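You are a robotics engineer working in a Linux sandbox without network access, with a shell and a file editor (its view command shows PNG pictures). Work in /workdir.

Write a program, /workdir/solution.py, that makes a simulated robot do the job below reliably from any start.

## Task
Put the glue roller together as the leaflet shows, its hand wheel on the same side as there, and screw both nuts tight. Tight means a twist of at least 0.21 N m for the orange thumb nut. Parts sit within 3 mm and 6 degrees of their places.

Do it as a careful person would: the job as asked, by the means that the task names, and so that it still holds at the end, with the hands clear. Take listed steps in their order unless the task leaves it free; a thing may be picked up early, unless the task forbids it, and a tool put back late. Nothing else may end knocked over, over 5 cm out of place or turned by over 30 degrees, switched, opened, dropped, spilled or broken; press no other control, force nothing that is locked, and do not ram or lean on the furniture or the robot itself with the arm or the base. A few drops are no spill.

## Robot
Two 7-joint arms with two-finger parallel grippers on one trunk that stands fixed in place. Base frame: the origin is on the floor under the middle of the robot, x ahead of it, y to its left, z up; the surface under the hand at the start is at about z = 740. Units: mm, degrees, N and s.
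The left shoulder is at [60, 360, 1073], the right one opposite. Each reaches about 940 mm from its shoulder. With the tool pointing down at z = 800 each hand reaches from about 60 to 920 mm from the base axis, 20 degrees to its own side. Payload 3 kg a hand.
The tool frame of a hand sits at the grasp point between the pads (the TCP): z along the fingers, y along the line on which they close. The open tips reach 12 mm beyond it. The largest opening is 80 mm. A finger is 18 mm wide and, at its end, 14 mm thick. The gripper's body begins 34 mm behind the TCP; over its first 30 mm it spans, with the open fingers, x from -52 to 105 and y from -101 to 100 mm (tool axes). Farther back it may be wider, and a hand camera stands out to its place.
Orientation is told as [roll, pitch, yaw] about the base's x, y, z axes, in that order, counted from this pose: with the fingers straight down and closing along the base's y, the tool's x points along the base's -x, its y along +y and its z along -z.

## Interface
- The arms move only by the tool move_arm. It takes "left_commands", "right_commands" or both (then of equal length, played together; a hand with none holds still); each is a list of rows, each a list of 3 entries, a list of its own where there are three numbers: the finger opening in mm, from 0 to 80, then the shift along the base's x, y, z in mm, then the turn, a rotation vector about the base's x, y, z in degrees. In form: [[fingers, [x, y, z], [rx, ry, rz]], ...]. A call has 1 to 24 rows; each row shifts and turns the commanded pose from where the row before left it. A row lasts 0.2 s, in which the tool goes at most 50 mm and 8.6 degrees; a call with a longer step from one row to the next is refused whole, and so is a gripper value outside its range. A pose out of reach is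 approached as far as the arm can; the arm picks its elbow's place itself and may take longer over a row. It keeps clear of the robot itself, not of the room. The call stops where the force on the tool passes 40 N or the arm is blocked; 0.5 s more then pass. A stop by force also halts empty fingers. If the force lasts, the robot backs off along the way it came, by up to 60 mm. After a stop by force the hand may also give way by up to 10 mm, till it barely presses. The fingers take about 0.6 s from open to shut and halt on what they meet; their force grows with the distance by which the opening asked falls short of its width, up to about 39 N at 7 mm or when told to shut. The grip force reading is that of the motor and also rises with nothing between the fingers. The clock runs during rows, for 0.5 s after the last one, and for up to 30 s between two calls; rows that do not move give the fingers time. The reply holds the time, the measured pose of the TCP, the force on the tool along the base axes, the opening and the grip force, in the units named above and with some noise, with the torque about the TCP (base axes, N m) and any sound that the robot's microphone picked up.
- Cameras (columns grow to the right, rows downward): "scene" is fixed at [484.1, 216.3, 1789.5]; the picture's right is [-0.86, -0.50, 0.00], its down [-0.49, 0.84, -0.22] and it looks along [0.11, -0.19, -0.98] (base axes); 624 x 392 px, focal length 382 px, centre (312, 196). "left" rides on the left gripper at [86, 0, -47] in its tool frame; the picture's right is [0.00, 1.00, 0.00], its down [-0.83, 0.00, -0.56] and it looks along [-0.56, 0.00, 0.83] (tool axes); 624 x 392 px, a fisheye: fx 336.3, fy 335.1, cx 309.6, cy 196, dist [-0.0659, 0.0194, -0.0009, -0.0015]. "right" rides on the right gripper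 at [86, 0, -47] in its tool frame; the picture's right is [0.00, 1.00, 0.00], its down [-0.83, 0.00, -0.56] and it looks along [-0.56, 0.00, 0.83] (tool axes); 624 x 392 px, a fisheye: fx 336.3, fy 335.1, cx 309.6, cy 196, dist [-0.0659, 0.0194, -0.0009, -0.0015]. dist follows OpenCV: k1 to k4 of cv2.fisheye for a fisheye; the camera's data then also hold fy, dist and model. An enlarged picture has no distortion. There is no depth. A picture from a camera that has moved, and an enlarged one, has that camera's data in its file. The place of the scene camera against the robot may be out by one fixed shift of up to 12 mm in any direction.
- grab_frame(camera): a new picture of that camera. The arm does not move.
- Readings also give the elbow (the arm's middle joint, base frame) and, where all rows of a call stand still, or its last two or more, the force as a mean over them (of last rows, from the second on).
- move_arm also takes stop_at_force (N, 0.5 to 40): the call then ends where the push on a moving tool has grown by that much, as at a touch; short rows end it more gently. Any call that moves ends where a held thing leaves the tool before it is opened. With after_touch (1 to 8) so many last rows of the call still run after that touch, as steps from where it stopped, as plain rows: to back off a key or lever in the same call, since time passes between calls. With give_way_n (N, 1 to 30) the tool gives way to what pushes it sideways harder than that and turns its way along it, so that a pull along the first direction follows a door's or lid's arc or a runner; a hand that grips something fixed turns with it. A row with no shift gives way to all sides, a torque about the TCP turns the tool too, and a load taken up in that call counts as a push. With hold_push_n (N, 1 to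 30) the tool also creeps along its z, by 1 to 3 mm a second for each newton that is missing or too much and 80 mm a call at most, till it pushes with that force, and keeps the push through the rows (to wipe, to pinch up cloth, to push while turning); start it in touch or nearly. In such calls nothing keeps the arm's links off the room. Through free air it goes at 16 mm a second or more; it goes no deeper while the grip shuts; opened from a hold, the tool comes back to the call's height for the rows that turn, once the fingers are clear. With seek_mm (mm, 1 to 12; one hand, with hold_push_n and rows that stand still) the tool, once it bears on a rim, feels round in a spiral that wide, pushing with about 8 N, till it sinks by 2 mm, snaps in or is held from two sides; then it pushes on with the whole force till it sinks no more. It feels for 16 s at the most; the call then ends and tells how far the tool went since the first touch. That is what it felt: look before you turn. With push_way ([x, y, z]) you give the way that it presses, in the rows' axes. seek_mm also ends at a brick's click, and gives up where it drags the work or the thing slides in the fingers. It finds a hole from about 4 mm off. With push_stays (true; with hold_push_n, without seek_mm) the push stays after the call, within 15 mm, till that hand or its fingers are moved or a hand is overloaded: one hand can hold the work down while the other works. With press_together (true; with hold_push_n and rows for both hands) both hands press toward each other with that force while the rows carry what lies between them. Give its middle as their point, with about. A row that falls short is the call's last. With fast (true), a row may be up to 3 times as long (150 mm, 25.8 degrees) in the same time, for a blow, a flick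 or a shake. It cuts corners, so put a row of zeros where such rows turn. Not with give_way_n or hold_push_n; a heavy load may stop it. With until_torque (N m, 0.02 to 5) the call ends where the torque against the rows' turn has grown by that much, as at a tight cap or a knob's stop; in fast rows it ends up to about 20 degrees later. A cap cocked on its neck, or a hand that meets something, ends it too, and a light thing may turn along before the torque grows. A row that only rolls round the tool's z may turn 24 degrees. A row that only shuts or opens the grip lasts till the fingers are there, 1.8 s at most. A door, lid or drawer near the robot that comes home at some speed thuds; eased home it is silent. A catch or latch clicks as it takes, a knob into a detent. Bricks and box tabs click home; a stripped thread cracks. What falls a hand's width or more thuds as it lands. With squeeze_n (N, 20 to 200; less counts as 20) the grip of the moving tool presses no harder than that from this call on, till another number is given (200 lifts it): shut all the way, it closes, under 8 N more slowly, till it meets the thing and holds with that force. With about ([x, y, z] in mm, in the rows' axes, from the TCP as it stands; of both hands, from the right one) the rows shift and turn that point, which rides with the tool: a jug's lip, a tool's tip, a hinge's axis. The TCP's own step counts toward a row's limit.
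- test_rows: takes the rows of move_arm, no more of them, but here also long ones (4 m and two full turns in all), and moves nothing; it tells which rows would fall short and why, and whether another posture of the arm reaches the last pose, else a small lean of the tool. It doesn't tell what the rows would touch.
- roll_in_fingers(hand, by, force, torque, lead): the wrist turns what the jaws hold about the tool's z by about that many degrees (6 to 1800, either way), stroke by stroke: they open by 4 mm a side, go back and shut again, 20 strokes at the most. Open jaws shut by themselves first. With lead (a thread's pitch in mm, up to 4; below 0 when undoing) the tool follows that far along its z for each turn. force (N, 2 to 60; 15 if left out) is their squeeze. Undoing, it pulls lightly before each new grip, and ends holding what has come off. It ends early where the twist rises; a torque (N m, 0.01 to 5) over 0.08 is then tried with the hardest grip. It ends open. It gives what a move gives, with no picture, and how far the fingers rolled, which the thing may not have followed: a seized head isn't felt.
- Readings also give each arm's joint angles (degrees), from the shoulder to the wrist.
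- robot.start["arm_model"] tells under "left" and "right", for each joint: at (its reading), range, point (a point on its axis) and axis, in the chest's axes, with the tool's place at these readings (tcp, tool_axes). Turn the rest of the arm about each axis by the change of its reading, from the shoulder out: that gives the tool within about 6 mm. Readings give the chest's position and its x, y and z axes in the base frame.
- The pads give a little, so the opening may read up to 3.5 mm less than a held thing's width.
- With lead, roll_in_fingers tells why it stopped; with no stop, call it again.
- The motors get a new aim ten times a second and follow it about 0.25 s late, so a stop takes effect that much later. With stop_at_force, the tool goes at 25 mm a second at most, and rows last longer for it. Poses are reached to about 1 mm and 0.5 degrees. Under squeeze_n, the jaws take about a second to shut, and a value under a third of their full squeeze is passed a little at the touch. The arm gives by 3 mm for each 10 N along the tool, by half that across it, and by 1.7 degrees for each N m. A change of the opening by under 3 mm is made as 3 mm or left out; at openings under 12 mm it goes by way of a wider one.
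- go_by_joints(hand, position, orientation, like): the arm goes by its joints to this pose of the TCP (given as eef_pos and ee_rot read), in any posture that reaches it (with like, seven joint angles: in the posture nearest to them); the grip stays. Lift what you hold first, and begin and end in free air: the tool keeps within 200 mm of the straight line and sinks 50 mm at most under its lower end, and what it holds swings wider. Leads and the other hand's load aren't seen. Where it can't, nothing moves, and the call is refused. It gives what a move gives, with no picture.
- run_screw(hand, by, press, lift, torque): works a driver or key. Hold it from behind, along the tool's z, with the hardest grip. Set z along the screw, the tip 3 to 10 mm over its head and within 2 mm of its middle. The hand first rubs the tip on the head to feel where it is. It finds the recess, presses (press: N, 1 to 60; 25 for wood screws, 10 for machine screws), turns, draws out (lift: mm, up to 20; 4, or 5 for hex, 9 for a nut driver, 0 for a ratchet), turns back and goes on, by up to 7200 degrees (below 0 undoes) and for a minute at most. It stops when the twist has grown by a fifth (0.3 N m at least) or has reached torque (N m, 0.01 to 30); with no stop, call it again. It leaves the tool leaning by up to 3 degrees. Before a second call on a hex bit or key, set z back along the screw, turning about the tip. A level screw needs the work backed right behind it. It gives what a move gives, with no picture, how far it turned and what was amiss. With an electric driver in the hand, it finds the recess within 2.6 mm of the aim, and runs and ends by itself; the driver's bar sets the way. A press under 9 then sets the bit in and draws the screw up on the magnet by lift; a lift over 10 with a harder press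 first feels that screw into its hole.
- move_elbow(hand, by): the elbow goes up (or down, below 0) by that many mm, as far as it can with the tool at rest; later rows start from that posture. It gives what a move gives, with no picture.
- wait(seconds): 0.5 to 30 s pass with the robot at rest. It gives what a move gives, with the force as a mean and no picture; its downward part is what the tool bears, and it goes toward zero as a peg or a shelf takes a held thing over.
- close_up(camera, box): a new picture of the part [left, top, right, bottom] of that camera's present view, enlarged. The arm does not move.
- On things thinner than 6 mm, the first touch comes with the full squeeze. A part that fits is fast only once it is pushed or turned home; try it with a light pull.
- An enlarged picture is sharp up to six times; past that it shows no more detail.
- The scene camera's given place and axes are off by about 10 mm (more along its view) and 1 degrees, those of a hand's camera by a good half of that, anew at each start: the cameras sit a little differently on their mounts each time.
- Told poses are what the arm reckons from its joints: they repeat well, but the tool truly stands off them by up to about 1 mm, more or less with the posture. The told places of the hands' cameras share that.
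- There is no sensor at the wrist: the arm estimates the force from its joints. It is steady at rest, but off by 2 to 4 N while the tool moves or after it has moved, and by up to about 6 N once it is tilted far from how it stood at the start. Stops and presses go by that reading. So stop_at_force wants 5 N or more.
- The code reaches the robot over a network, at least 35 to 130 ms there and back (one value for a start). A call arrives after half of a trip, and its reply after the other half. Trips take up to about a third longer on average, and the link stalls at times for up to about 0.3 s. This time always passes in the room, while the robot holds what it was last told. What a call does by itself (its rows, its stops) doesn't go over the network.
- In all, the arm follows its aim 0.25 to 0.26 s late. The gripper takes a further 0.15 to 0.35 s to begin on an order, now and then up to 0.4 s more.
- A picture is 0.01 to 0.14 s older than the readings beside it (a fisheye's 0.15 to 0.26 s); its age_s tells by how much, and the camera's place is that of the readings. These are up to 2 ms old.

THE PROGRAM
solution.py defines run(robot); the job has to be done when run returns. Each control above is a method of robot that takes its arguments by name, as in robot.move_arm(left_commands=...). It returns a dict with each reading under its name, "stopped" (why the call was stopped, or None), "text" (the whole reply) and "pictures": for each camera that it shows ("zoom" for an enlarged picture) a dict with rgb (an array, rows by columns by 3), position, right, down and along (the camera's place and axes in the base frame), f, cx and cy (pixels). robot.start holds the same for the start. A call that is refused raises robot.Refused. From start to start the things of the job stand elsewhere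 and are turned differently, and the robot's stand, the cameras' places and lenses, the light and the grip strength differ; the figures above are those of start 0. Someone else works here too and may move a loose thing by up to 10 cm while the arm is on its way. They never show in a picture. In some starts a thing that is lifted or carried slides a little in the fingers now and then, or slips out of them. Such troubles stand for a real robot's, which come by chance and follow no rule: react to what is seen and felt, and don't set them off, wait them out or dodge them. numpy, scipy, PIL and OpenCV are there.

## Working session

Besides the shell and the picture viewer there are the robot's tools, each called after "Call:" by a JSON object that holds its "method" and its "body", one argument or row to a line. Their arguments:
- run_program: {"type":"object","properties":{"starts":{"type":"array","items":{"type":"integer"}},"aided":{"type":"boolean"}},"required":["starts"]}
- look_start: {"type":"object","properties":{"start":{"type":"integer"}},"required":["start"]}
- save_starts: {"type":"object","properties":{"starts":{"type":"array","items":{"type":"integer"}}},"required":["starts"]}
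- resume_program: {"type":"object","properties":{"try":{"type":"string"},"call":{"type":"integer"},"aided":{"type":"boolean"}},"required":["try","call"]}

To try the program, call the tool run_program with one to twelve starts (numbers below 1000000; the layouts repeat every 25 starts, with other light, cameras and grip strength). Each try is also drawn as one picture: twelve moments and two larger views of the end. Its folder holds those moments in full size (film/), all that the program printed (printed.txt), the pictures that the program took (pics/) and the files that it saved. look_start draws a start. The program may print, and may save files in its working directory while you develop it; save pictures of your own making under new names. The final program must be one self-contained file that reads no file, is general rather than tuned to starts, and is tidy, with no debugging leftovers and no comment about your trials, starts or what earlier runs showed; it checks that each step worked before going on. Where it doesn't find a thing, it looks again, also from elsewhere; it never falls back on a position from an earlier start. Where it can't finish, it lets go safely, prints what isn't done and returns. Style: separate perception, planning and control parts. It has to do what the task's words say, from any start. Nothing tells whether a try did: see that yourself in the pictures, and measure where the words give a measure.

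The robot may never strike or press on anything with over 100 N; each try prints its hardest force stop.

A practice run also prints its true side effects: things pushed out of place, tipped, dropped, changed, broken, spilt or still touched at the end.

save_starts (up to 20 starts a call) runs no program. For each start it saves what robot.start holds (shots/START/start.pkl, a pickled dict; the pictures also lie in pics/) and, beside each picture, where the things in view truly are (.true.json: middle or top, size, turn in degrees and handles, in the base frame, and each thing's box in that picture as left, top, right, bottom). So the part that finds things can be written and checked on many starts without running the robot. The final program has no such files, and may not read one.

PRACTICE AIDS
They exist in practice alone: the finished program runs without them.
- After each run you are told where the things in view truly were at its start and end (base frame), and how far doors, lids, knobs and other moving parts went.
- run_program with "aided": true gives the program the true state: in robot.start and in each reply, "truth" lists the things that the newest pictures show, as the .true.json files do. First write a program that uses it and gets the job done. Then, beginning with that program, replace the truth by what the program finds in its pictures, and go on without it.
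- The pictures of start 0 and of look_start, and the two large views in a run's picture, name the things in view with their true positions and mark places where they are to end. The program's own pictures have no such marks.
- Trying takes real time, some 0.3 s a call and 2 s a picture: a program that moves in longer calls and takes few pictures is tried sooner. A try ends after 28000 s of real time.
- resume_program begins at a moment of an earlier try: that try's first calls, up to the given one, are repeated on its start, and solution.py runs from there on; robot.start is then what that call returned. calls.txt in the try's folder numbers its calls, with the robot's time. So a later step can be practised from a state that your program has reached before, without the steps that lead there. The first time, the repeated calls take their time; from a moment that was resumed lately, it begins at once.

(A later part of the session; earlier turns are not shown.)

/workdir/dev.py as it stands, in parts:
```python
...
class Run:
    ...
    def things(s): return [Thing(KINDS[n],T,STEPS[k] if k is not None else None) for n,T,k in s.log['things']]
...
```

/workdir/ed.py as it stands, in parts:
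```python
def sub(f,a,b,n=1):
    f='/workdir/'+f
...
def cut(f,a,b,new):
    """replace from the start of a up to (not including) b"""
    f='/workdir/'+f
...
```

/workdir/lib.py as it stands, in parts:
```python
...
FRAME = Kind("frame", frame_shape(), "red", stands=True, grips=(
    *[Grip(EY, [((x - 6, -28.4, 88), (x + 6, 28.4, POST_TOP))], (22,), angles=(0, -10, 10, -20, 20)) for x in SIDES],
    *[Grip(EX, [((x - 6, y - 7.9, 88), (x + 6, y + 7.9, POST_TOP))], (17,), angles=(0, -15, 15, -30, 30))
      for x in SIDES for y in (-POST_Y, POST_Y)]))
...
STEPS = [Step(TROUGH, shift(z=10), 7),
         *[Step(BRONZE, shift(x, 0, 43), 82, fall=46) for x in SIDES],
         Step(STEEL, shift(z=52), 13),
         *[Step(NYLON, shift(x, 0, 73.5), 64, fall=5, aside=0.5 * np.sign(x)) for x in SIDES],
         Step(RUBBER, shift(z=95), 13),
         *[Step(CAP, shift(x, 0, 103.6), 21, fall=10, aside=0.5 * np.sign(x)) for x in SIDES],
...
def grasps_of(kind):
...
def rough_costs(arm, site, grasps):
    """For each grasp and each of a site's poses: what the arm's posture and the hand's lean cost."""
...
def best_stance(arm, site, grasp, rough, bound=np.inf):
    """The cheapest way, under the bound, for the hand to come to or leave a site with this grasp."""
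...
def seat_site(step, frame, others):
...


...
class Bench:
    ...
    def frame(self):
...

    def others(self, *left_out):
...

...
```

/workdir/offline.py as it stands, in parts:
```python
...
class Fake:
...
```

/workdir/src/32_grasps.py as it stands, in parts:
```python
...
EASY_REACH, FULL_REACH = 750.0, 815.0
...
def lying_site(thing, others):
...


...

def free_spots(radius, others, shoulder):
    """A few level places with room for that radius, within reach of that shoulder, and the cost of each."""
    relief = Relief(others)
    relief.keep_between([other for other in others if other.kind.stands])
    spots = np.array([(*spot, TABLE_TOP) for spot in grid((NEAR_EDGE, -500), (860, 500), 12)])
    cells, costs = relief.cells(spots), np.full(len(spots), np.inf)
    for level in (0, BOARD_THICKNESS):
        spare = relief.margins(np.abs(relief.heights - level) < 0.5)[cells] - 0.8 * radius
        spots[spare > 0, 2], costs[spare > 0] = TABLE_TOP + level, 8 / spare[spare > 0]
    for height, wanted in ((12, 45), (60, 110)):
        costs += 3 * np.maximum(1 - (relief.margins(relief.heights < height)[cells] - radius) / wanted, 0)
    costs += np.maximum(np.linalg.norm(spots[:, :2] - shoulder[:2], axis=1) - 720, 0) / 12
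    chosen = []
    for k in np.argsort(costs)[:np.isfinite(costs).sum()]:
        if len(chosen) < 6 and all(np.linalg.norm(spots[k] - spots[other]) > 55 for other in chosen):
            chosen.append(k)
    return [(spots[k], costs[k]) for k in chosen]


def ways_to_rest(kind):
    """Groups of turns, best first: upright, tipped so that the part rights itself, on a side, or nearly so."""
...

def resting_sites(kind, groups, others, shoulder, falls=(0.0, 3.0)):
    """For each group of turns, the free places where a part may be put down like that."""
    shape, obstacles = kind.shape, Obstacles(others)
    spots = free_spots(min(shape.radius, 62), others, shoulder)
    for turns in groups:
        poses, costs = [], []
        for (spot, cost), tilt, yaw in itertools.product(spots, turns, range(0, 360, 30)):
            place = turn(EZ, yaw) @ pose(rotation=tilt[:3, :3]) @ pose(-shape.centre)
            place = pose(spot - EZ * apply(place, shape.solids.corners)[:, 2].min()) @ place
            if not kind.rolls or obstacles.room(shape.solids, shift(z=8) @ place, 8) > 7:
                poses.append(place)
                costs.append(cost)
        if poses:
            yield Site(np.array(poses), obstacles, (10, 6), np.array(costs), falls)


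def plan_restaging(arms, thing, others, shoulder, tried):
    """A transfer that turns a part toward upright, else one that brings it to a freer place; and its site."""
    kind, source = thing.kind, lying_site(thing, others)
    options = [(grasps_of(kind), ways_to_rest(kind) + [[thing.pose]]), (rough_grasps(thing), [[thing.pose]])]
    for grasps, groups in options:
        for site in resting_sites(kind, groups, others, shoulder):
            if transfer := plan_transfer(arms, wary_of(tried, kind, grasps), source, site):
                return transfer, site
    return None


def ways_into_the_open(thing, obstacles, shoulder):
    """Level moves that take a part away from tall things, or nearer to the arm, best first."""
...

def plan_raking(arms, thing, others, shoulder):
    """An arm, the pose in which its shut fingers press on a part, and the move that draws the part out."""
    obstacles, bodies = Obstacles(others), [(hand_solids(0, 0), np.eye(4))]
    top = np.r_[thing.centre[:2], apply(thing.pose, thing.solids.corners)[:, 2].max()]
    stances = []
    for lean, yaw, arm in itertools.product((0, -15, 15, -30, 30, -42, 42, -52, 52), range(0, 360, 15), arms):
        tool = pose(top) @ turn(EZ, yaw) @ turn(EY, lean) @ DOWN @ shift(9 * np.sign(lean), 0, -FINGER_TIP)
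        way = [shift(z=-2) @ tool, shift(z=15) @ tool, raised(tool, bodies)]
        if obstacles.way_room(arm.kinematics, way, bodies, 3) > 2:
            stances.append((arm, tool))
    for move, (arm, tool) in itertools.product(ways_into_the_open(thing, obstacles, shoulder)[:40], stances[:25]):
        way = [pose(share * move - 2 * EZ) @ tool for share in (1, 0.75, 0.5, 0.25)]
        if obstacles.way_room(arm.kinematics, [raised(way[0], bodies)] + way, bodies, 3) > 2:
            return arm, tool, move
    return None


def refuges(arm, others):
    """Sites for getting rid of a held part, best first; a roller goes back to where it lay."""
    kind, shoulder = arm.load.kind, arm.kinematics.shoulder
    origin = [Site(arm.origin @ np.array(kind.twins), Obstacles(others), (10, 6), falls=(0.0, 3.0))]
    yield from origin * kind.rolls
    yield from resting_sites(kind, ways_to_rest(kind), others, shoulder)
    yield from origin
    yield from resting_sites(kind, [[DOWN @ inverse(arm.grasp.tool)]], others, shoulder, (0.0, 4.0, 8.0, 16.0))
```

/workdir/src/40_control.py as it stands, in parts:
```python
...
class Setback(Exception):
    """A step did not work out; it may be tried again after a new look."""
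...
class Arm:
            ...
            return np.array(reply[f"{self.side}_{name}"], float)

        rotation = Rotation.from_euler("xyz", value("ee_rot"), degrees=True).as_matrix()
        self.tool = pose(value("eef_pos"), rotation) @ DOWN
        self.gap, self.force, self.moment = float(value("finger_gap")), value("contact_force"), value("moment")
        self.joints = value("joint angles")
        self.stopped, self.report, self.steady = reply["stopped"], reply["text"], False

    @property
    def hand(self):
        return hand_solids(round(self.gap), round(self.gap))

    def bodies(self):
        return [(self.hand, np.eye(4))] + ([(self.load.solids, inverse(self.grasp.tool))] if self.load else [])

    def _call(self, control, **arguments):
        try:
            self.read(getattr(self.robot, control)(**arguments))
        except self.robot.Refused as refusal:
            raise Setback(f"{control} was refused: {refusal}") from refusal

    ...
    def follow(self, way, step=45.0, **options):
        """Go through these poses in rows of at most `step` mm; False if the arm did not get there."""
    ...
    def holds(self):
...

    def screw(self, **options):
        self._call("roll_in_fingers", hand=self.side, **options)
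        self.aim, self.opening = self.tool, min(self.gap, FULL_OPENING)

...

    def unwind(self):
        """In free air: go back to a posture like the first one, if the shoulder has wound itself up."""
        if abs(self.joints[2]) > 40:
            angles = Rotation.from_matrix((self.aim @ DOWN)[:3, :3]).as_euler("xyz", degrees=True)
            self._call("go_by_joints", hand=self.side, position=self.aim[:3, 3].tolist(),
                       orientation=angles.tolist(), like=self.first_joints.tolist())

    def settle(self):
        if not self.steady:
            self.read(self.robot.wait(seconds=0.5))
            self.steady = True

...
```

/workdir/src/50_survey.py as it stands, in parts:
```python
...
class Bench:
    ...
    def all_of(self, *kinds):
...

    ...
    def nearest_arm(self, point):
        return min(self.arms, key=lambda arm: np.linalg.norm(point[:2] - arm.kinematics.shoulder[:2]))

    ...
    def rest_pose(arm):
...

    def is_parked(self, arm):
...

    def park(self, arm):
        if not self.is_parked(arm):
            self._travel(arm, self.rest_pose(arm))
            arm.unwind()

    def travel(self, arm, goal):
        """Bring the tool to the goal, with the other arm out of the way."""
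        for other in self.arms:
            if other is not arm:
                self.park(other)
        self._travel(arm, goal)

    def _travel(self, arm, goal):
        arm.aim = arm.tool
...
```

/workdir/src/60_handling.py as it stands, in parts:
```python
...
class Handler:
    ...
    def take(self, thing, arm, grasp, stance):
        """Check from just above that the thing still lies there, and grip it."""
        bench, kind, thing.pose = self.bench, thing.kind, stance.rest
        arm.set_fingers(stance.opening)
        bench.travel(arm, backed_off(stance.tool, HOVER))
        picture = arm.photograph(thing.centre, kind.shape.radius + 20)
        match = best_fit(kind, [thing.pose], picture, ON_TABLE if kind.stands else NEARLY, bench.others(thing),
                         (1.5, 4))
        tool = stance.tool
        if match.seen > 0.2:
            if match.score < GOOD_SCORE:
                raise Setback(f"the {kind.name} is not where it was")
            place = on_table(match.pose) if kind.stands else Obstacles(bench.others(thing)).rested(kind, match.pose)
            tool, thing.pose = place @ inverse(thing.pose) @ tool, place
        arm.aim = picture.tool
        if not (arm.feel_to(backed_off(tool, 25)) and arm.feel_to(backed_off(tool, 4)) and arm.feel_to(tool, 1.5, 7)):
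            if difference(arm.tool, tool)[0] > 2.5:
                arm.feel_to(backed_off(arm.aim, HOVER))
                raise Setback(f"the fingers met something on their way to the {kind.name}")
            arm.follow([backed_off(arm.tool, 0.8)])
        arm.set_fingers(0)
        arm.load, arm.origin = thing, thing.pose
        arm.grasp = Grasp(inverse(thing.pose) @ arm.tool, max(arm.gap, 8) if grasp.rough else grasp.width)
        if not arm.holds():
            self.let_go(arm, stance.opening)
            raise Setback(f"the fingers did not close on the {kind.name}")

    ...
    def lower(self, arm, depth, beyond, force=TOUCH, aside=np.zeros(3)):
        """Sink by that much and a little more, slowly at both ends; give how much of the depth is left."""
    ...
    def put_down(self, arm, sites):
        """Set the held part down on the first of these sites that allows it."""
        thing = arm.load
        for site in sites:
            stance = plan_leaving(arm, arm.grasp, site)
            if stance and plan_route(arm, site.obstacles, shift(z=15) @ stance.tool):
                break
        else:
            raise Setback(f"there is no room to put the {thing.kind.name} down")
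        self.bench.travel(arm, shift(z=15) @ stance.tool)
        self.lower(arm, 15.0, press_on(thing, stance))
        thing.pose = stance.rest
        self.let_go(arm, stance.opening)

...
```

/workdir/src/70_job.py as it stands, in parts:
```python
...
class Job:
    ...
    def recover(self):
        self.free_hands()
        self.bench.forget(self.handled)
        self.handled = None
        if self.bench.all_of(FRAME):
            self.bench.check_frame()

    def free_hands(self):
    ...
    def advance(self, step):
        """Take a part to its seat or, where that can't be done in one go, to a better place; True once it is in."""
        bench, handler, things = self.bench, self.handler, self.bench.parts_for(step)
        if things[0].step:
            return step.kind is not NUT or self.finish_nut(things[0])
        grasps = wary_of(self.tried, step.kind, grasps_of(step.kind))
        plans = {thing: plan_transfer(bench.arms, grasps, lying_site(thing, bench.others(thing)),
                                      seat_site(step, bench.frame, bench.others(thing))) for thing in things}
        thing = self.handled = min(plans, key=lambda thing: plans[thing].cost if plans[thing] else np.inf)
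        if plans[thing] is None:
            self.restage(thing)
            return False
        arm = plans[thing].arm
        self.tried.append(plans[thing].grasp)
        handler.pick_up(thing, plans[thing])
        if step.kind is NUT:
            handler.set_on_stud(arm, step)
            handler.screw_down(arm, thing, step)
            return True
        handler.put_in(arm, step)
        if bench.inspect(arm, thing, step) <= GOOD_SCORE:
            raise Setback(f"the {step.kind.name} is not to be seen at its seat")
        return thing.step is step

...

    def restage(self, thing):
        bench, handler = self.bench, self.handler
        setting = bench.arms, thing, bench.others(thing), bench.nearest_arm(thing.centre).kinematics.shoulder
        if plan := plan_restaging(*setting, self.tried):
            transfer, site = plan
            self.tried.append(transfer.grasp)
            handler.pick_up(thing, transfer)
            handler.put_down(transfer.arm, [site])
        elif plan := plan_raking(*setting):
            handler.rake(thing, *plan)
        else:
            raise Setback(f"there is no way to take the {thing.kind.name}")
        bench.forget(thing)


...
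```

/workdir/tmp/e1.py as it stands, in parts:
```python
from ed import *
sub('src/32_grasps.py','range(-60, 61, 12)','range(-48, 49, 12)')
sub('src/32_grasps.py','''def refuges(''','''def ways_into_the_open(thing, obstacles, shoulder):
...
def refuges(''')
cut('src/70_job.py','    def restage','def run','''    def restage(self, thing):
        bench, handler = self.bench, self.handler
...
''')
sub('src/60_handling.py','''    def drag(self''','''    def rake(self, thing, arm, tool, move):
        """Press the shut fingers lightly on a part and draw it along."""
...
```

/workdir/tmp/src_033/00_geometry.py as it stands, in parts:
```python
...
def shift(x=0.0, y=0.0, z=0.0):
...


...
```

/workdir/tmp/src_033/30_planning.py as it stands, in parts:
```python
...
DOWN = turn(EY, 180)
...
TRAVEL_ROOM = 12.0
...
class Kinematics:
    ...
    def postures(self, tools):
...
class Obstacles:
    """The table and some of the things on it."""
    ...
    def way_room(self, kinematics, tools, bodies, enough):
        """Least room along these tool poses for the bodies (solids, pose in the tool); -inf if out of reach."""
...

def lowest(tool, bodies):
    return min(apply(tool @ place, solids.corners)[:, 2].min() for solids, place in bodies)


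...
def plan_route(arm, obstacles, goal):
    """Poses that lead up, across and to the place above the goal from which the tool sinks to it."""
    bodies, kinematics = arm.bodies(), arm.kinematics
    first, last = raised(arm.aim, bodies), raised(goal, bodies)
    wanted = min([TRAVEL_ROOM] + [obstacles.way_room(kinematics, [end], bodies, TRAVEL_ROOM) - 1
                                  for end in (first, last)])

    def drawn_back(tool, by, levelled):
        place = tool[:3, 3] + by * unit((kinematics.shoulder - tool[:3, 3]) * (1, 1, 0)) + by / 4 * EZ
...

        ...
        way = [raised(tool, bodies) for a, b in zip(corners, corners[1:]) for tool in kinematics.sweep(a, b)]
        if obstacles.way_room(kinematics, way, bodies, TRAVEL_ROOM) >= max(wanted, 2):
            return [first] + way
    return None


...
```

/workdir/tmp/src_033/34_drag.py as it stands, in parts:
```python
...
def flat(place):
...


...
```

```bash
cd /workdir && awk '/STATE step10/{f=1} f{print; n++} n>60{exit}' runs/035_start6/log.txt | grep "take \|put_down ->" | grep -v "take ->" | cut -c1-170; cat src/34_drag.py; cat > tmp/t.py <<'E'
from offline import *
r=Run('035_start6');b=Bench(Fake(6));b.things=r.things()
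print(flat(b.frame.pose))
for k in (11,12,13):
    step=STEPS[k];site=seat_site(step,b.frame,b.others())
    for arm in b.arms:
        g=grasps_of(step.kind);rc=rough_costs(arm,site,g);i=np.argsort(rc.min(1))[:30]
        st=[best_stance(arm,site,g[j],rc[j]) for j in i]
        print(k,site.poses[0][:3,3],arm.side,rc.min(),min([s.cost for s in st if s],default=None))
E
./py tmp/t.py
```

```text
[882 1518s r1282] take thumb nut [ 734.1 -179.7  756.5] right w29 tcp[ 0.   0.  18.3] lean 0 open 47 cost 1.4+0.4
[907 1566s r1320] put_down -> [ 696.4 -192.8  803.9]
[918 1580s r1330] take thumb nut [ 803.3 -284.9  756.5] right w29 tcp[ 0.   0.  18.3] lean 0 open 47 cost 2.4+0.4
[939 1619s r1360] put_down -> [ 769.5 -240.7  804.9]
[949 1632s r1370] take thumb nut [ 696.7 -191.8  756.5] right w29 tcp[ 3.1  0.  20.1] lean 20 open 47 cost 1.8+0.9
[971 1674s r1405] put_down -> [ 688.  -169.1  805.3]
[980 1687s r1414] take thumb nut [ 769.4 -240.1  756.5] right w29 tcp[ 2.4  0.  18.2] lean 20 open 47 cost 2.5+1.2


# ======================================================================================
# Planning: sliding the frame to where both hands can work on it from straight above
# ======================================================================================
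FRAME_PIVOT, FRAME_GYRATION = np.array([0.0, -15.0]), 100.0
FRAME_RIM = np.array([point for a, b in itertools.pairwise(2 * rectangle(-100, 100, -88, 52))
                      for point in np.linspace(a, b, 20, endpoint=False)][:80])
STUDS = np.array([(x, y) for x in SIDES for y in (-POST_Y, POST_Y)])
PULL_STEP, PULL_STEPS = 10.0, 20


def flat(place):
    return np.array([place[0, 3], place[1, 3], heading(place)])


def unflat(state):
    return shift(*state[:2], TABLE_TOP) @ turn(EZ, state[2])


def spots_of(states, points):
    """Where points of the frame lie for each of its states (x, y, heading)."""
    turned = np.exp(1j * np.radians(states[..., 2:])) * (points[:, 0] + 1j * points[:, 1])
    return states[..., None, :2] + np.stack([turned.real, turned.imag], -1)


def pulled(states, handle, moves):
    """The frame's states after a point of it has made short moves; it swings round that point as friction wants."""
    at, pivot = np.moveaxis(spots_of(states, np.array([handle, FRAME_PIVOT])), -2, 0)
    lever = at - pivot
    swing = (lever[..., 0] * moves[..., 1] - lever[..., 1] * moves[..., 0]) / (
        FRAME_GYRATION ** 2 + (lever ** 2).sum(-1))
    after = states + np.degrees(swing)[..., None] * EZ
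    after[..., :2] += at + moves - spots_of(after, handle[None])[..., 0, :]
    return after


class Dragging:
    """Looks for a few straight pulls that bring the frame within easy reach without touching anything."""

    def __init__(self, frame, others, fine_arm, heavy_arm):
        self.frame, self.arms = frame, (fine_arm, heavy_arm)
        self.others = [thing for thing in others if not thing.step]
        self.all_others = others
        self.relief = Relief(self.others)
        self.margins = self.relief.margins(self.relief.heights == 0)
        self.loose = np.array([thing.centre[:2] for thing in self.others if thing.kind.grips]).reshape(-1, 2)

    def shortfall(self, states):
        """By how much the studs or the middle lie beyond easy reach."""
        spans = [np.linalg.norm(spots_of(states, points) - arm.kinematics.shoulder[:2], axis=-1).max(-1)
                 for arm, points in zip(self.arms, (STUDS, np.zeros((1, 2))))]
        return np.maximum(np.array(spans) - EASY_REACH, 0).sum(0)

    def awkwardness(self, states):
        gaps = np.linalg.norm(spots_of(states, STUDS)[..., None, :] - self.loose, axis=-1).min(-2)
        return self.shortfall(states) + (np.maximum(135 - gaps, 0) ** 2).sum(-1) / 150

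    def margin(self, states):
        return self.margins[self.relief.cells(spots_of(states, FRAME_RIM))].min(-1)

    def pulls(self, states, handle):
        """The states along pulls in every direction from each state, and whether each can be reached."""
        moves = np.array(circle((0, 0), PULL_STEP, 24))
        now, wanted = np.repeat(states[:, None], len(moves), 1), np.minimum(self.margin(states), 10)[:, None]
        tracks, able = [now], [np.ones(now.shape[:2], bool)]
        for count in range(PULL_STEPS):
            now = pulled(now, handle, moves)
            tracks.append(now)
            able.append(able[-1] & (self.margin(now) >= np.minimum(wanted + 0.4 * count, 10 + 0.4 * count)))
        tracks = np.stack(tracks, 2)
        at = spots_of(tracks, handle[None])[..., 0, :]
        reached = [np.logical_and.accumulate(np.linalg.norm(at - arm.kinematics.shoulder[:2], axis=-1) < FULL_REACH, 2)
                   for arm in self.arms]
        return tracks, np.stack(able, 2) & np.any(reached, 0)

    def first_pulls(self):
        """Pulls (handle, states on the way) that begin the best series of pulls, best first."""
        states, costs, firsts, results = flat(self.frame.pose)[None], np.zeros(1), [None], []
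        present = self.awkwardness(states)[0]
        for _ in range(4):
            options = []
            for handle in np.array([(x, 0.0) for x in SIDES]):
                tracks, able = self.pulls(states, handle)
                spent = costs[:, None, None] + 4 + 0.15 * np.arange(PULL_STEPS + 1) + np.zeros(able.shape)
                totals = spent + self.awkwardness(tracks)
                options += [(totals[k], spent[k], tracks[k], firsts[k[0]] or (handle, tracks[k[:2]][:k[2] + 1]))
                            for k in map(tuple, np.argwhere(able)) if k[2] > 1 and k[2] % 2 == 0]
            kept = {}
            for option in sorted(options, key=lambda option: option[0]):
                if len(kept) < 150:
                    kept.setdefault(tuple(np.round(option[2] / (20, 20, 10))), option)
            if not kept:
                break
            totals, costs, states, firsts = zip(*kept.values())
            costs, states = np.array(costs), np.array(states)
            results += [(total, first) for total, first in zip(totals, firsts) if total < present - 6]
        return list({id(first): first for _, first in sorted(results, key=lambda result: result[0])}.values())

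    def plan(self):
        """The arm, its grasp and stance, and the frame's poses for the next pull; None if no pull helps."""
        site = lying_site(self.frame, self.all_others)
        for handle, states in self.first_pulls()[:40]:
            poses, options = [unflat(state) for state in states], []
            grasps = [grasp for grasp in grasps_of(FRAME) if grasp.tool[0, 3] * handle[0] > 0]
            for arm in self.arms:
                for grasp, rough in zip(grasps, rough_costs(arm, site, grasps)):
                    stance = best_stance(arm, site, grasp, rough)
                    way = [place @ grasp.tool for place in poses]
                    if stance and Obstacles(self.others).way_room(
                            arm.kinematics, way[::2], [(hand_solids(FULL_OPENING, FULL_OPENING), np.eye(4))], 9) > 8:
                        strain = arm.kinematics.postures(way).cost.max()
                        options.append((grasp.cost + stance.cost + strain, arm, grasp, stance))
            if options:
                return (*min(options, key=lambda option: option[0])[1:], poses)
        return None
[690.27  95.28 -54.26]
11 [664.85 165.7  860.8 ] left 0.0 0.8
11 [664.85 165.7  860.8 ] right inf None
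12 [748.97  48.82 860.8 ] left 0.0 0.8
12 [748.97  48.82 860.8 ] right inf None
13 [643.19  61.4  805.  ] left 0.0 0.8
13 [643.19  61.4  805.  ] right 0.0 0.8
```

```bash
cd /workdir && F='search frame\|fit frame\|calibrated\|best frame'; awk '/SAB bronze bearing 0 short/{f=1} f{print; n++} n>40{exit}' runs/035_start24/log.txt | grep -v "$F" | cut -c1-170 | head -14; echo; awk '/SAB blue cap 25 short/{f=1} f{print; n++} n>30{exit}' runs/035_start10/log.txt | grep -v "$F" | cut -c1-170 | head -12;  awk '/SAB blue cap 0 short/{f=1} f{print; n++} n>30{exit}' runs/035_start10/log.txt | grep -v "$F" | cut -c1-170 | head -7; echo; grep -h "inspect ->" runs/035*/log.txt | grep False
```

```text
[380 606s r462] SAB bronze bearing 0 short [-72.  -0. 164.]
[381 607s r463] TRUTH bronze bottom bearing [649.0, 96.0, 854.0] in frame [-73.   0. 114.] tilt 41 [836.0, 873.0]
Setback: sabotage.
[403 645s r489]   best bronze bearing p[109] 0.28 seen 0.77 tint 0.32 [650.7  93.6 786.8] [ -0.1   2.  -60.3] n18 moved [1.8 0.1 4.1] [-0.  2.  0.]
[403 645s r489] inspect -> bronze bearing False 0.28
[406 648s r491] patches grey 490,182 a3118 | white 491,184 a3507
[406 648s r491] patches 
[410 655s r498] patches gold 654,201 a1022
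[410 655s r498] patches 
[416 665s r506]   search bronze bearing p[112, 113] 0.18 seen 0.94 tint 0.00 [673.8 198.3 758.1] [122.1  -0.1 176.3] 
[428 682s r524] patches 
[442 704s r540] patches grey 767,-566 a33344 | white 761,-565 a37130 | gold 953,-314 a11081 | gold 727,-551 a1435 | gold 957,-291 a4783 | green 957,-29 a420 | green 942,-
[449 716s r549]   search bronze bearing p[122, 123] 0.22 seen 1.00 tint 0.00 [ 721.1 -579.8  772.7] [177.4 -76.4  92.1] 
[458 733s r562]   search bronze bearing p[124, 125] 0.00 seen 0.00 tint 0.00 [943.4 -89.8 762.4] [ 91.8   8.8 176.3] 

[480 810s r690] SAB blue cap 25 short [-47.  -0. 163.]
[481 812s r692] TRUTH blue cap bearing [660.0, 45.0, 852.0] in frame [-54.  -6. 112.] tilt 54 [834.0, 870.0]
Setback: sabotage.
[500 845s r719]   best blue cap p[119] 0.46 seen 0.87 tint 0.21 [656.5  64.5 844. ] [ -1.1  -1.3 -61.3] n6 moved [-0.4  0.9  0.4] [-1.  -1.3  0.2]
[500 845s r719] inspect -> blue cap True 0.46
[503 848s r722] patches blue 764,91 a655
[503 848s r722] patches 
[510 858s r730]   search blue cap p[121, 122] 0.26 seen 1.00 tint 0.00 [740.   66.8 760.4] [ 51.8  24.3 -79.7] 
[514 863s r735] patches blue 577,-16 a407
[514 863s r735] patches 
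[523 883s r749]   search blue cap p[124, 125] 0.30 seen 0.59 tint 0.00 [603.2   3.  753.5] [  3.3 -74.1  24.8] 
[538 911s r775] patches grey 713,-528 a434 | white 771,-427 a959 | gold 956,-364 a11414 | grey 920,-535 a461 | gold 951,-282 a399
[1040 1840s r1402] SAB blue cap 0 short [-72.   0. 164.]
[1041 1841s r1403] TRUTH blue cap bearing [653.0, 69.0, 858.0] in frame [-80.  -2. 118.] tilt 32 [844.0, 872.0]
Setback: sabotage.
[1060 1875s r1422]   best blue cap p[252] 0.15 seen 0.93 tint 0.93 [655.4  63.7 849.6] [ -0.3   1.  -60.1] n6 moved [-0.3 -0.3  5.8] [-0.2  1.1  1.5]
[1060 1875s r1422] inspect -> blue cap False 0.15
[1064 1879s r1425] patches blue 745,125 a433 | blue 770,83 a700
[1064 1879s r1425] patches 

[1060 1875s r1422] inspect -> blue cap False 0.15
[403 645s r489] inspect -> bronze bearing False 0.28
[1865 3202s r2326] inspect -> bronze bearing False 0.78
[2275 3922s r2758] inspect -> bronze bearing False 0.77
```

```bash
cd /workdir && cat > tmp/e.py <<'E'
from ed import *
# 1: routes from a pose that the model doubts
cut('src/30_planning.py','    wanted = min([TRAVEL_ROOM]','    def drawn_back(','''    rooms = [obstacles.way_room(kinematics, [end], bodies, TRAVEL_ROOM) - 1 for end in (first, last)]
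    wanted = max(2, min([TRAVEL_ROOM, *filter(np.isfinite, rooms)]))

''')
cut('src/30_planning.py','        if obstacles.way_room(kinematics, way, bodies, TRAVEL_ROOM) >= max(wanted, 2):','            return [first] + way','''        # The arm may start a little beyond the limits that plans keep to.
        within = np.isfinite(kinematics.postures(way[:5]).cost).argmax()
        if obstacles.way_room(kinematics, way[within:], bodies, TRAVEL_ROOM) >= wanted:
''')
cut('src/40_control.py','    def unwind(self):','    def settle(','''    def unwind_to(self, goal):
        """In free air: go there by the joints, into a posture like the first one."""
        angles = Rotation.from_matrix((goal @ DOWN)[:3, :3]).as_euler("xyz", degrees=True)
        self._call("go_by_joints", hand=self.side, position=goal[:3, 3].tolist(), orientation=angles.tolist(),
                   like=self.first_joints.tolist())
        self.aim = self.tool

''')
cut('src/50_survey.py','    def park(self, arm):','    def travel(','''    def park(self, arm):
        """Take a hand out of the way; if no route is found, straight up and from there by the joints."""
        rest = self.rest_pose(arm)
        if self.is_parked(arm):
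            return
        if plan_route(arm, Obstacles(self.others()), rest):
            self._travel(arm, rest)
        elif not arm.follow([shift(z=max(rest[2, 3] - arm.aim[2, 3], 0)) @ arm.aim], 25):
            raise Setback(f"the {arm.side} hand could not rise")
        if arm.wound_up or not self.is_parked(arm):
            arm.unwind_to(rest)

''')
sub('src/40_control.py','''    def bodies(self):''','''    @property
    def wound_up(self):
        return abs(self.joints[2]) > 40

    def bodies(self):''')
sub('src/70_job.py','''        self.handled = None
        if self.bench.all_of(FRAME):''','''        self.handled = None
        for arm in self.bench.arms:
            self.bench.park(arm)
        if self.bench.all_of(FRAME):''')
# 2: handing over
sub('src/32_grasps.py','''def free_spots(radius, others, shoulder):
    """A few level places with room for that radius, within reach of that shoulder, and the cost of each."""''','''def free_spots(radius, others, shoulders):
    """A few level places with room for that radius, within reach of those shoulders, and the cost of each."""''')
sub('src/32_grasps.py','''    costs += np.maximum(np.linalg.norm(spots[:, :2] - shoulder[:2], axis=1) - 720, 0) / 12''','''    for shoulder in shoulders:
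        costs += np.maximum(np.linalg.norm(spots[:, :2] - shoulder[:2], axis=1) - 720, 0) / 12''')
sub('src/32_grasps.py','def resting_sites(kind, groups, others, shoulder,','def resting_sites(kind, groups, others, shoulders,')
sub('src/32_grasps.py','free_spots(min(shape.radius, 62), others, shoulder)','free_spots(min(shape.radius, 62), others, shoulders)')
cut('src/32_grasps.py','def plan_restaging(','    options = [','''def plan_restaging(arms, thing, others, seat, tried):
    """A transfer that turns a part toward upright, else one that brings it to a freer place; and its site.
    If the nearer arm hardly reaches the part's seat, that place is one from which the other can take over."""
    kind, source = thing.kind, lying_site(thing, others)
    shoulders = {nearest(arms, thing.centre).kinematics.shoulder}
''')
sub('src/32_grasps.py','''    shoulders = {nearest(arms, thing.centre).kinematics.shoulder}
''','''    shoulders = [nearest(arms, thing.centre).kinematics.shoulder]
    if np.linalg.norm(seat[:2, 3] - shoulders[0][:2]) > FULL_REACH - 25:
        shoulders.append(nearest(arms, seat[:3, 3]).kinematics.shoulder)
''')
sub('src/32_grasps.py','resting_sites(kind, groups, others, shoulder):\n            if transfer','resting_sites(kind, groups, others, shoulders):\n            if transfer')
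sub('src/32_grasps.py','''def plan_raking(arms, thing, others, shoulder):''','''def plan_raking(arms, thing, others):''')
sub('src/32_grasps.py','''    for move, (arm, tool) in itertools.product(ways_into_the_open(thing, obstacles, shoulder)[:40], stances[:25]):''','''    moves = ways_into_the_open(thing, obstacles, nearest(arms, thing.centre).kinematics.shoulder)
    for move, (arm, tool) in itertools.product(moves[:40], stances[:25]):''')
sub('src/32_grasps.py','kind, shoulder = arm.load.kind, arm.kinematics.shoulder\n','kind, shoulders = arm.load.kind, [arm.kinematics.shoulder]\n')
sub('src/32_grasps.py','ways_to_rest(kind), others, shoulder)','ways_to_rest(kind), others, shoulders)')
sub('src/32_grasps.py','others, shoulder, (0.0, 4.0','others, shoulders, (0.0, 4.0')
sub('src/30_planning.py','''def lowest(tool, bodies):''','''def nearest(arms, point):
    return min(arms, key=lambda arm: np.linalg.norm(point[:2] - arm.kinematics.shoulder[:2]))


def lowest(tool, bodies):''')
sub('src/50_survey.py','return min(self.arms, key=lambda arm: np.linalg.norm(point[:2] - arm.kinematics.shoulder[:2]))','return nearest(self.arms, point)')
cut('src/70_job.py','    def restage(self, thing):','            transfer, site = plan','''    def restage(self, thing, step):
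        bench, handler, others = self.bench, self.handler, self.bench.others(thing)
        if plan := plan_restaging(bench.arms, thing, others, bench.frame.pose @ step.seat, self.tried):
''')
sub('src/70_job.py','plan_raking(*setting)','plan_raking(bench.arms, thing, others)')
sub('src/70_job.py','self.restage(thing)','self.restage(thing, step)')
# 3
sub('src/60_handling.py','''        self.bench.travel(arm, shift(z=15) @ stance.tool)
        self.lower(arm, 15.0, press_on''','''        self.bench.travel(arm, shift(z=15) @ stance.tool)
        arm.check_hold()
        self.lower(arm, 15.0, press_on''')
sub('src/60_handling.py','''        if not arm.holds():
            raise Setback(f"the {thing.kind.name} has left the fingers")
        spread''','''        arm.check_hold()
        spread''')
sub('src/60_handling.py','''            if not arm.holds():
                raise Setback(f"the {thing.kind.name} has left the fingers")
''','''            arm.check_hold()
''')
sub('src/40_control.py','''    def screw(self''','''    def check_hold(self):
        if not self.holds():
            raise Setback(f"the {self.load.kind.name} is no longer held as it was")

    def screw(self''')
E
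./py tmp/e.py; python3 build.py lib; cat drops.py; sed -n 150,280p src/00_geometry.py
```

```text
"""drops.py RUN.. : offline planning for parts dropped in random poses"""
from offline import *
import collections
def COM(kind): return np.array({FEED_TABLE:(-4.6,0,6),NUT:(0,0,10.3),TROUGH:(0,0,9)}.get(kind,kind.shape.centre),float)
def topple(kind,T):
    if kind.rolls: return T
    P=kind.shape.solids.corners-COM(kind);c=apply(T,COM(kind));floor=apply(T,kind.shape.solids.corners)[:,2].min();R=pose(rotation=T[:3,:3])
    for step in (2,0.5,0.1):
      for _ in range(200):
        opts=[R]+[turn((np.cos(a),np.sin(a),0),step)@R for a in np.arange(16)*np.pi/8]
        k=int(np.argmin([-(P@o[2,:3]).min() for o in opts]))
        if k==0: break
        R=opts[k]
    return shift(c[0],c[1],floor-(P@R[2,:3]).min())@R@pose(-COM(kind))
def stable(kind):
    S=kind.shape.solids;h=ConvexHull(S.corners);com=COM(kind)
    out={}
    for eq in np.unique(h.equations.round(3),axis=0):
        n=eq[:3];d=S.corners@n+eq[3];P=S.corners[np.abs(d)<0.12];R=align(n,-EZ);Q=apply(R,P)[:,:2];c=apply(R,com)[:2]
        if len(Q)<3: continue
        m=cv2.pointPolygonTest(cv2.convexHull(Q.astype(np.float32)),tuple(map(float,c)),True)
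        if m>(0.8 if kind is NUT else 2.5):
            key=max(tuple(np.round(t[:3,:3]@n*3)) for t in kind.twins) if kind is not NUT else round(n[2]*3)
            out.setdefault(key,R)
    return list(out.values())
def solve(b,t,step):
    log=[]
    for leg in range(6):
        p=plan_transfer(b.arms,grasps_of(step.kind),lying_site(t,b.others(t)),seat_site(step,b.frame,b.others(t)))
        if p: return True,log
        p=plan_restaging(b.arms,t,b.others(t),b.nearest_arm(t.centre).kinematics.shoulder)
        if not p:
            p=plan_raking(b.arms,t,b.others(t),b.nearest_arm(t.centre).kinematics.shoulder)
            if not p: return False,log
            t.pose=pose(p[2])@t.pose;log.append(f'rake{np.linalg.norm(p[2]):.0f}/{angle_between(p[1][:3,2],-EZ):.0f}');continue
        p=p[0];t.pose=topple(t.kind,p.leave.rest);log.append(('r' if p.grasp.rough else '')+f'{angle_between(p.leave.rest[:3,2],EZ):.0f}')
    return False,log
if __name__=='__main__':
    rng=np.random.default_rng(int(sys.argv[1]));res=collections.defaultdict(list)
    only=[int(a) for a in sys.argv[3:]]
    print({k.name:len(grasps_of(k)) for k in KINDS.values() if k.grips})
    for run in ('027_start0','027_start2','027_start4'):
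        r=Run(run)
        for k in only or (0,2,3,5,6,8,10,12,13):
            step=STEPS[k];kind=step.kind
            st=r.log['states'][f'step{k-1}' if k else 'dragged']
            for R in ([np.eye(4)] if kind.rolls else stable(kind)):
              for rep in range(int(sys.argv[2])):
                b=Bench(Fake(r.start));b.things=[Thing(KINDS[n],T,STEPS[j] if j is not None else None) for n,T,j in st['things']]
                t=[t for t in b.all_of(kind) if not t.step][0];a=t.centre;O=Obstacles(b.others(t));rel=Relief(b.others(t))
                for _ in range(300):
                    s=rng.random()**2;xy=(a*s+(1-s)*b.frame.centre)[:2]+rng.normal(0,35,2)
                    T=turn(EZ,rng.random()*360)@R@pose(-kind.shape.centre);lev=rel.heights[rel.cells(xy[None])][0]
                    if not 0<=lev<11: continue
                    T=shift(*xy,TABLE_TOP+lev-apply(T,kind.shape.solids.corners)[:,2].min())@T
                    if O.room(kind.shape.solids,shift(z=1)@T,1)>0.8: break
                else: continue
                t.pose=T;t0=time.time();ok,log=solve(b,t,step)
                res[kind.name,tuple((R[2,:3]).round(1)+0)].append((('ok' if ok else 'NO')+(str(len(log)) if ok and 'r' not in ''.join(log) else '('+','.join(log)+')')+(f'@{apply(inverse(b.frame.pose),t.centre)[:2].round().astype(int)}' if not ok else ''))+(f't{time.time()-t0:.0f}' if time.time()-t0>15 else ''))
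    for k,v in res.items(): print(k[0],np.array(k[1]),' '.join(v))
                     for pair in itertools.combinations(face, 2)}
            lines += [np.linspace(body[a], body[b], int(np.linalg.norm(body[a] - body[b]) / 4) + 2)
                      for a, b in pairs]
        points = np.vstack([self.corners] + lines)
        return points[np.unique(np.floor(points / 2.5), axis=0, return_index=True)[1]]

    def heights(self, points):
        return self.planes[:, :3] @ np.asarray(points, np.float32).T + self.planes[:, 3:]

    def distance(self, points):
        """Lower bound of each point's distance, negative inside."""
        return np.maximum.reduceat(self.heights(points), self.starts).min(0)

    def clearance(self, points, enough):
        """Least distance of the points, or `enough` if all are farther."""
        near = points[((points > self.low - enough) & (points < self.high + enough)).all(1)]
        return min(enough, float(self.distance(near).min())) if len(near) else enough

    def hides(self, points, eye, skin=0.25):
        """Whether the line from each point to the eye runs through a body."""
        near = self.heights(points) + skin
        rate = self.heights(eye[None]) + skin - near
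        rate[np.abs(rate) < 1e-6] = 1e-6
        meet = -near / rate
        enter = np.maximum.reduceat(np.where(rate < 0, meet, 0), self.starts)
        leave = np.minimum.reduceat(np.where(rate > 0, meet, 1), self.starts)
        return (np.maximum(enter, 0) < np.minimum(leave, 1)).any(0)


class Shape:
    """A rigid thing: points on its edges for fitting it to pictures, and solids for what it fills."""

    def __init__(self, spacing, bevel=0.0):
        self.spacing, self.bevel = spacing, bevel
        self._edges, self._bodies, self._outlines = [], [], {}

    def edge(self, a, b, face_a, face_b, place=np.eye(4), drawn=False):
        a, b = apply(place, a), apply(place, b)
        faces = unit([face_a, face_b]) @ place[:3, :3].T
        length = np.linalg.norm(b - a)
        count = max(1, round(round(length + 0.137) / self.spacing))
        creased = faces[0] @ faces[1] < np.cos(np.radians(28))
        traits = [creased or drawn, min(length / count / self.spacing, 1.0), self.bevel * creased]
        for share in (np.arange(count) + 0.5) / count:
            self._edges.append(np.r_[a + share * (b - a), (b - a) / length, faces.ravel(), traits])

    def body(self, points, place=np.eye(4)):
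        self._bodies.append(apply(place, points))

    def block(self, outline, low, high, place=np.eye(4)):
        self.body([(x, y, z) for x, y in outline for z in (low, high)], place)

    def walls(self, outline, low, high, place=np.eye(4), rims=(True, True)):
        """Edges of a counter-clockwise outline that is drawn out from low to high."""
        outline = np.asarray(outline, float)
        sides = np.roll(outline, -1, 0) - outline
        faces = np.c_[sides[:, 1], -sides[:, 0], np.zeros(len(sides))]
        for k, (corner, side) in enumerate(zip(outline, sides)):
            self.edge((*corner, low), (*corner, high), faces[k - 1], faces[k], place)
            for z, cap, wanted in zip((low, high), (-EZ, EZ), rims):
                if wanted:
                    self.edge((*corner, z), (*(corner + side), z), faces[k], cap, place)

    def rim(self, outline, z, face, place=np.eye(4)):
        """An outline that shows whenever the face that it lies in does."""
        for a, b in zip(outline, np.roll(outline, -1, 0)):
            self.edge((*a, z), (*b, z), face, face, place, drawn=True)

    def prism(self, outline, low, high, place=np.eye(4), rims=(True, True)):
        self.walls(outline, low, high, place, rims)
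        self.block(outline, low, high, place)

    def lathe(self, profile, place=np.eye(4), count=32, rims=(True, True)):
        """A convex turned body from (radius, z) pairs with rising z."""
        profile = np.asarray(profile, float)
        slopes = [(0, -1)] + [(dz, -dr) for dr, dz in np.diff(profile, axis=0)] + [(0, 1)]
        wanted = [rims[0]] + [True] * (len(profile) - 2) + [rims[1]]

        def at(pair, k):
            angle = 2 * np.pi * k / count
            return pair[0] * np.cos(angle), pair[0] * np.sin(angle), pair[1]

        for k in range(count):
            for i, ring in enumerate(profile):
                if wanted[i]:
                    self.edge(at(ring, k), at(ring, k + 1), at(slopes[i], k + 0.5),
                              at(slopes[i + 1], k + 0.5), place)
                if i:
                    self.edge(at(profile[i - 1], k), at(ring, k), at(slopes[i], k - 0.5),
                              at(slopes[i], k + 0.5), place)
        self.body([at(ring, k * count / 16) for ring in profile for k in range(16)], place)

    def finish(self):
        table = np.array(self._edges)
        self.points, self.tangents, self.face_a, self.face_b = np.split(table[:, :12], 4, axis=1)
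        self.sharp, self.weights, self.bevels = table[:, 12] > 0, table[:, 13], table[:, 14:]
        self.solids = Solids(self._bodies)
        self.centre = (self.solids.low + self.solids.high) / 2
        self.radius = float(np.linalg.norm(self.solids.corners - self.centre, axis=1).max())
        spread = self.solids.low + (self.solids.high - self.solids.low) * (
            np.arange(2000)[:, None] * np.sqrt([2, 3, 5]) % 1)
        self.inner = spread[self.solids.distance(spread) < -0.5][:30]
        return self

    def facing(self, eye):
        """Indices of the edge points that an eye at this place can see."""
        sight = eye - self.points
        front_a, front_b = (self.face_a * sight).sum(1) > 0, (self.face_b * sight).sum(1) > 0
        index = np.flatnonzero((front_a != front_b) | (self.sharp & front_a))
        return index[~self.solids.hides(self.points[index], eye)]

    def outline(self, direction, count=80):
        """Indices of evenly spread edge points that show from about this direction."""
        key = int(np.argmax(DIRECTIONS @ direction))
        if key not in self._outlines:
            index = self.facing(self.centre + 350 * DIRECTIONS[key])
            total = np.cumsum(self.weights[index])
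            self._outlines[key] = index[np.searchsorted(total, (np.arange(count) + 0.5) * total[-1] / count)]
        return self._outlines[key]

    def seen_at(self, index, eye):
        """Where these edge points show, their rounding allowed for, and how exactly (0 to 1)."""
        points, bevels = self.points[index], self.bevels[index]
        face_a, face_b, sight = self.face_a[index], self.face_b[index], eye - self.points[index]
        outline = ((face_a * sight).sum(1) * (face_b * sight).sum(1) < 0)[:, None]
        middle = unit(face_a + face_b)
        grazing = unit(np.cross(self.tangents[index], sight))
        grazing *= np.sign((grazing * middle).sum(1, keepdims=True))
        core = points - bevels * middle / np.maximum((middle * face_a).sum(1, keepdims=True), 0.5)
        return (core + bevels * np.where(outline, grazing, middle),
                np.where(outline, 1.0, 1 / (1 + 3 * bevels))[:, 0])
```

```bash
cd /workdir && wc -l src/*.py && ls && ls runs | tail -20
```

```text
   280 src/00_geometry.py
   262 src/10_parts.py
   507 src/20_perception.py
   230 src/30_planning.py
   330 src/32_grasps.py
   116 src/34_drag.py
   131 src/40_control.py
   327 src/50_survey.py
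   235 src/60_handling.py
   134 src/70_job.py
  2552 total
base.py
build.py
cmp.py
dev.py
dims.py
drops.py
ed.py
ex1.py
ex2.py
ex3.py
ex4.py
ex5.py
ex_job.py
ex_nut.py
ex_survey.py
ex_t.py
hooks.py
lib.py
meas.py
mksab.py
offline.py
pics
pr.sh
py
quick.py
res.py
runs
sh.py
sheet.py
shots
solution.py
src
start0
summ.py
tab.py
tmp
why.py
029_start15
029_start16
029_start17
029_start18
030_start16
031_start16
032_start16
033_start19
033_start20
033_start21
033_start22
033_start23
033_start24
034_start19
035_start1
035_start10
035_start23
035_start24
035_start5
035_start6
```

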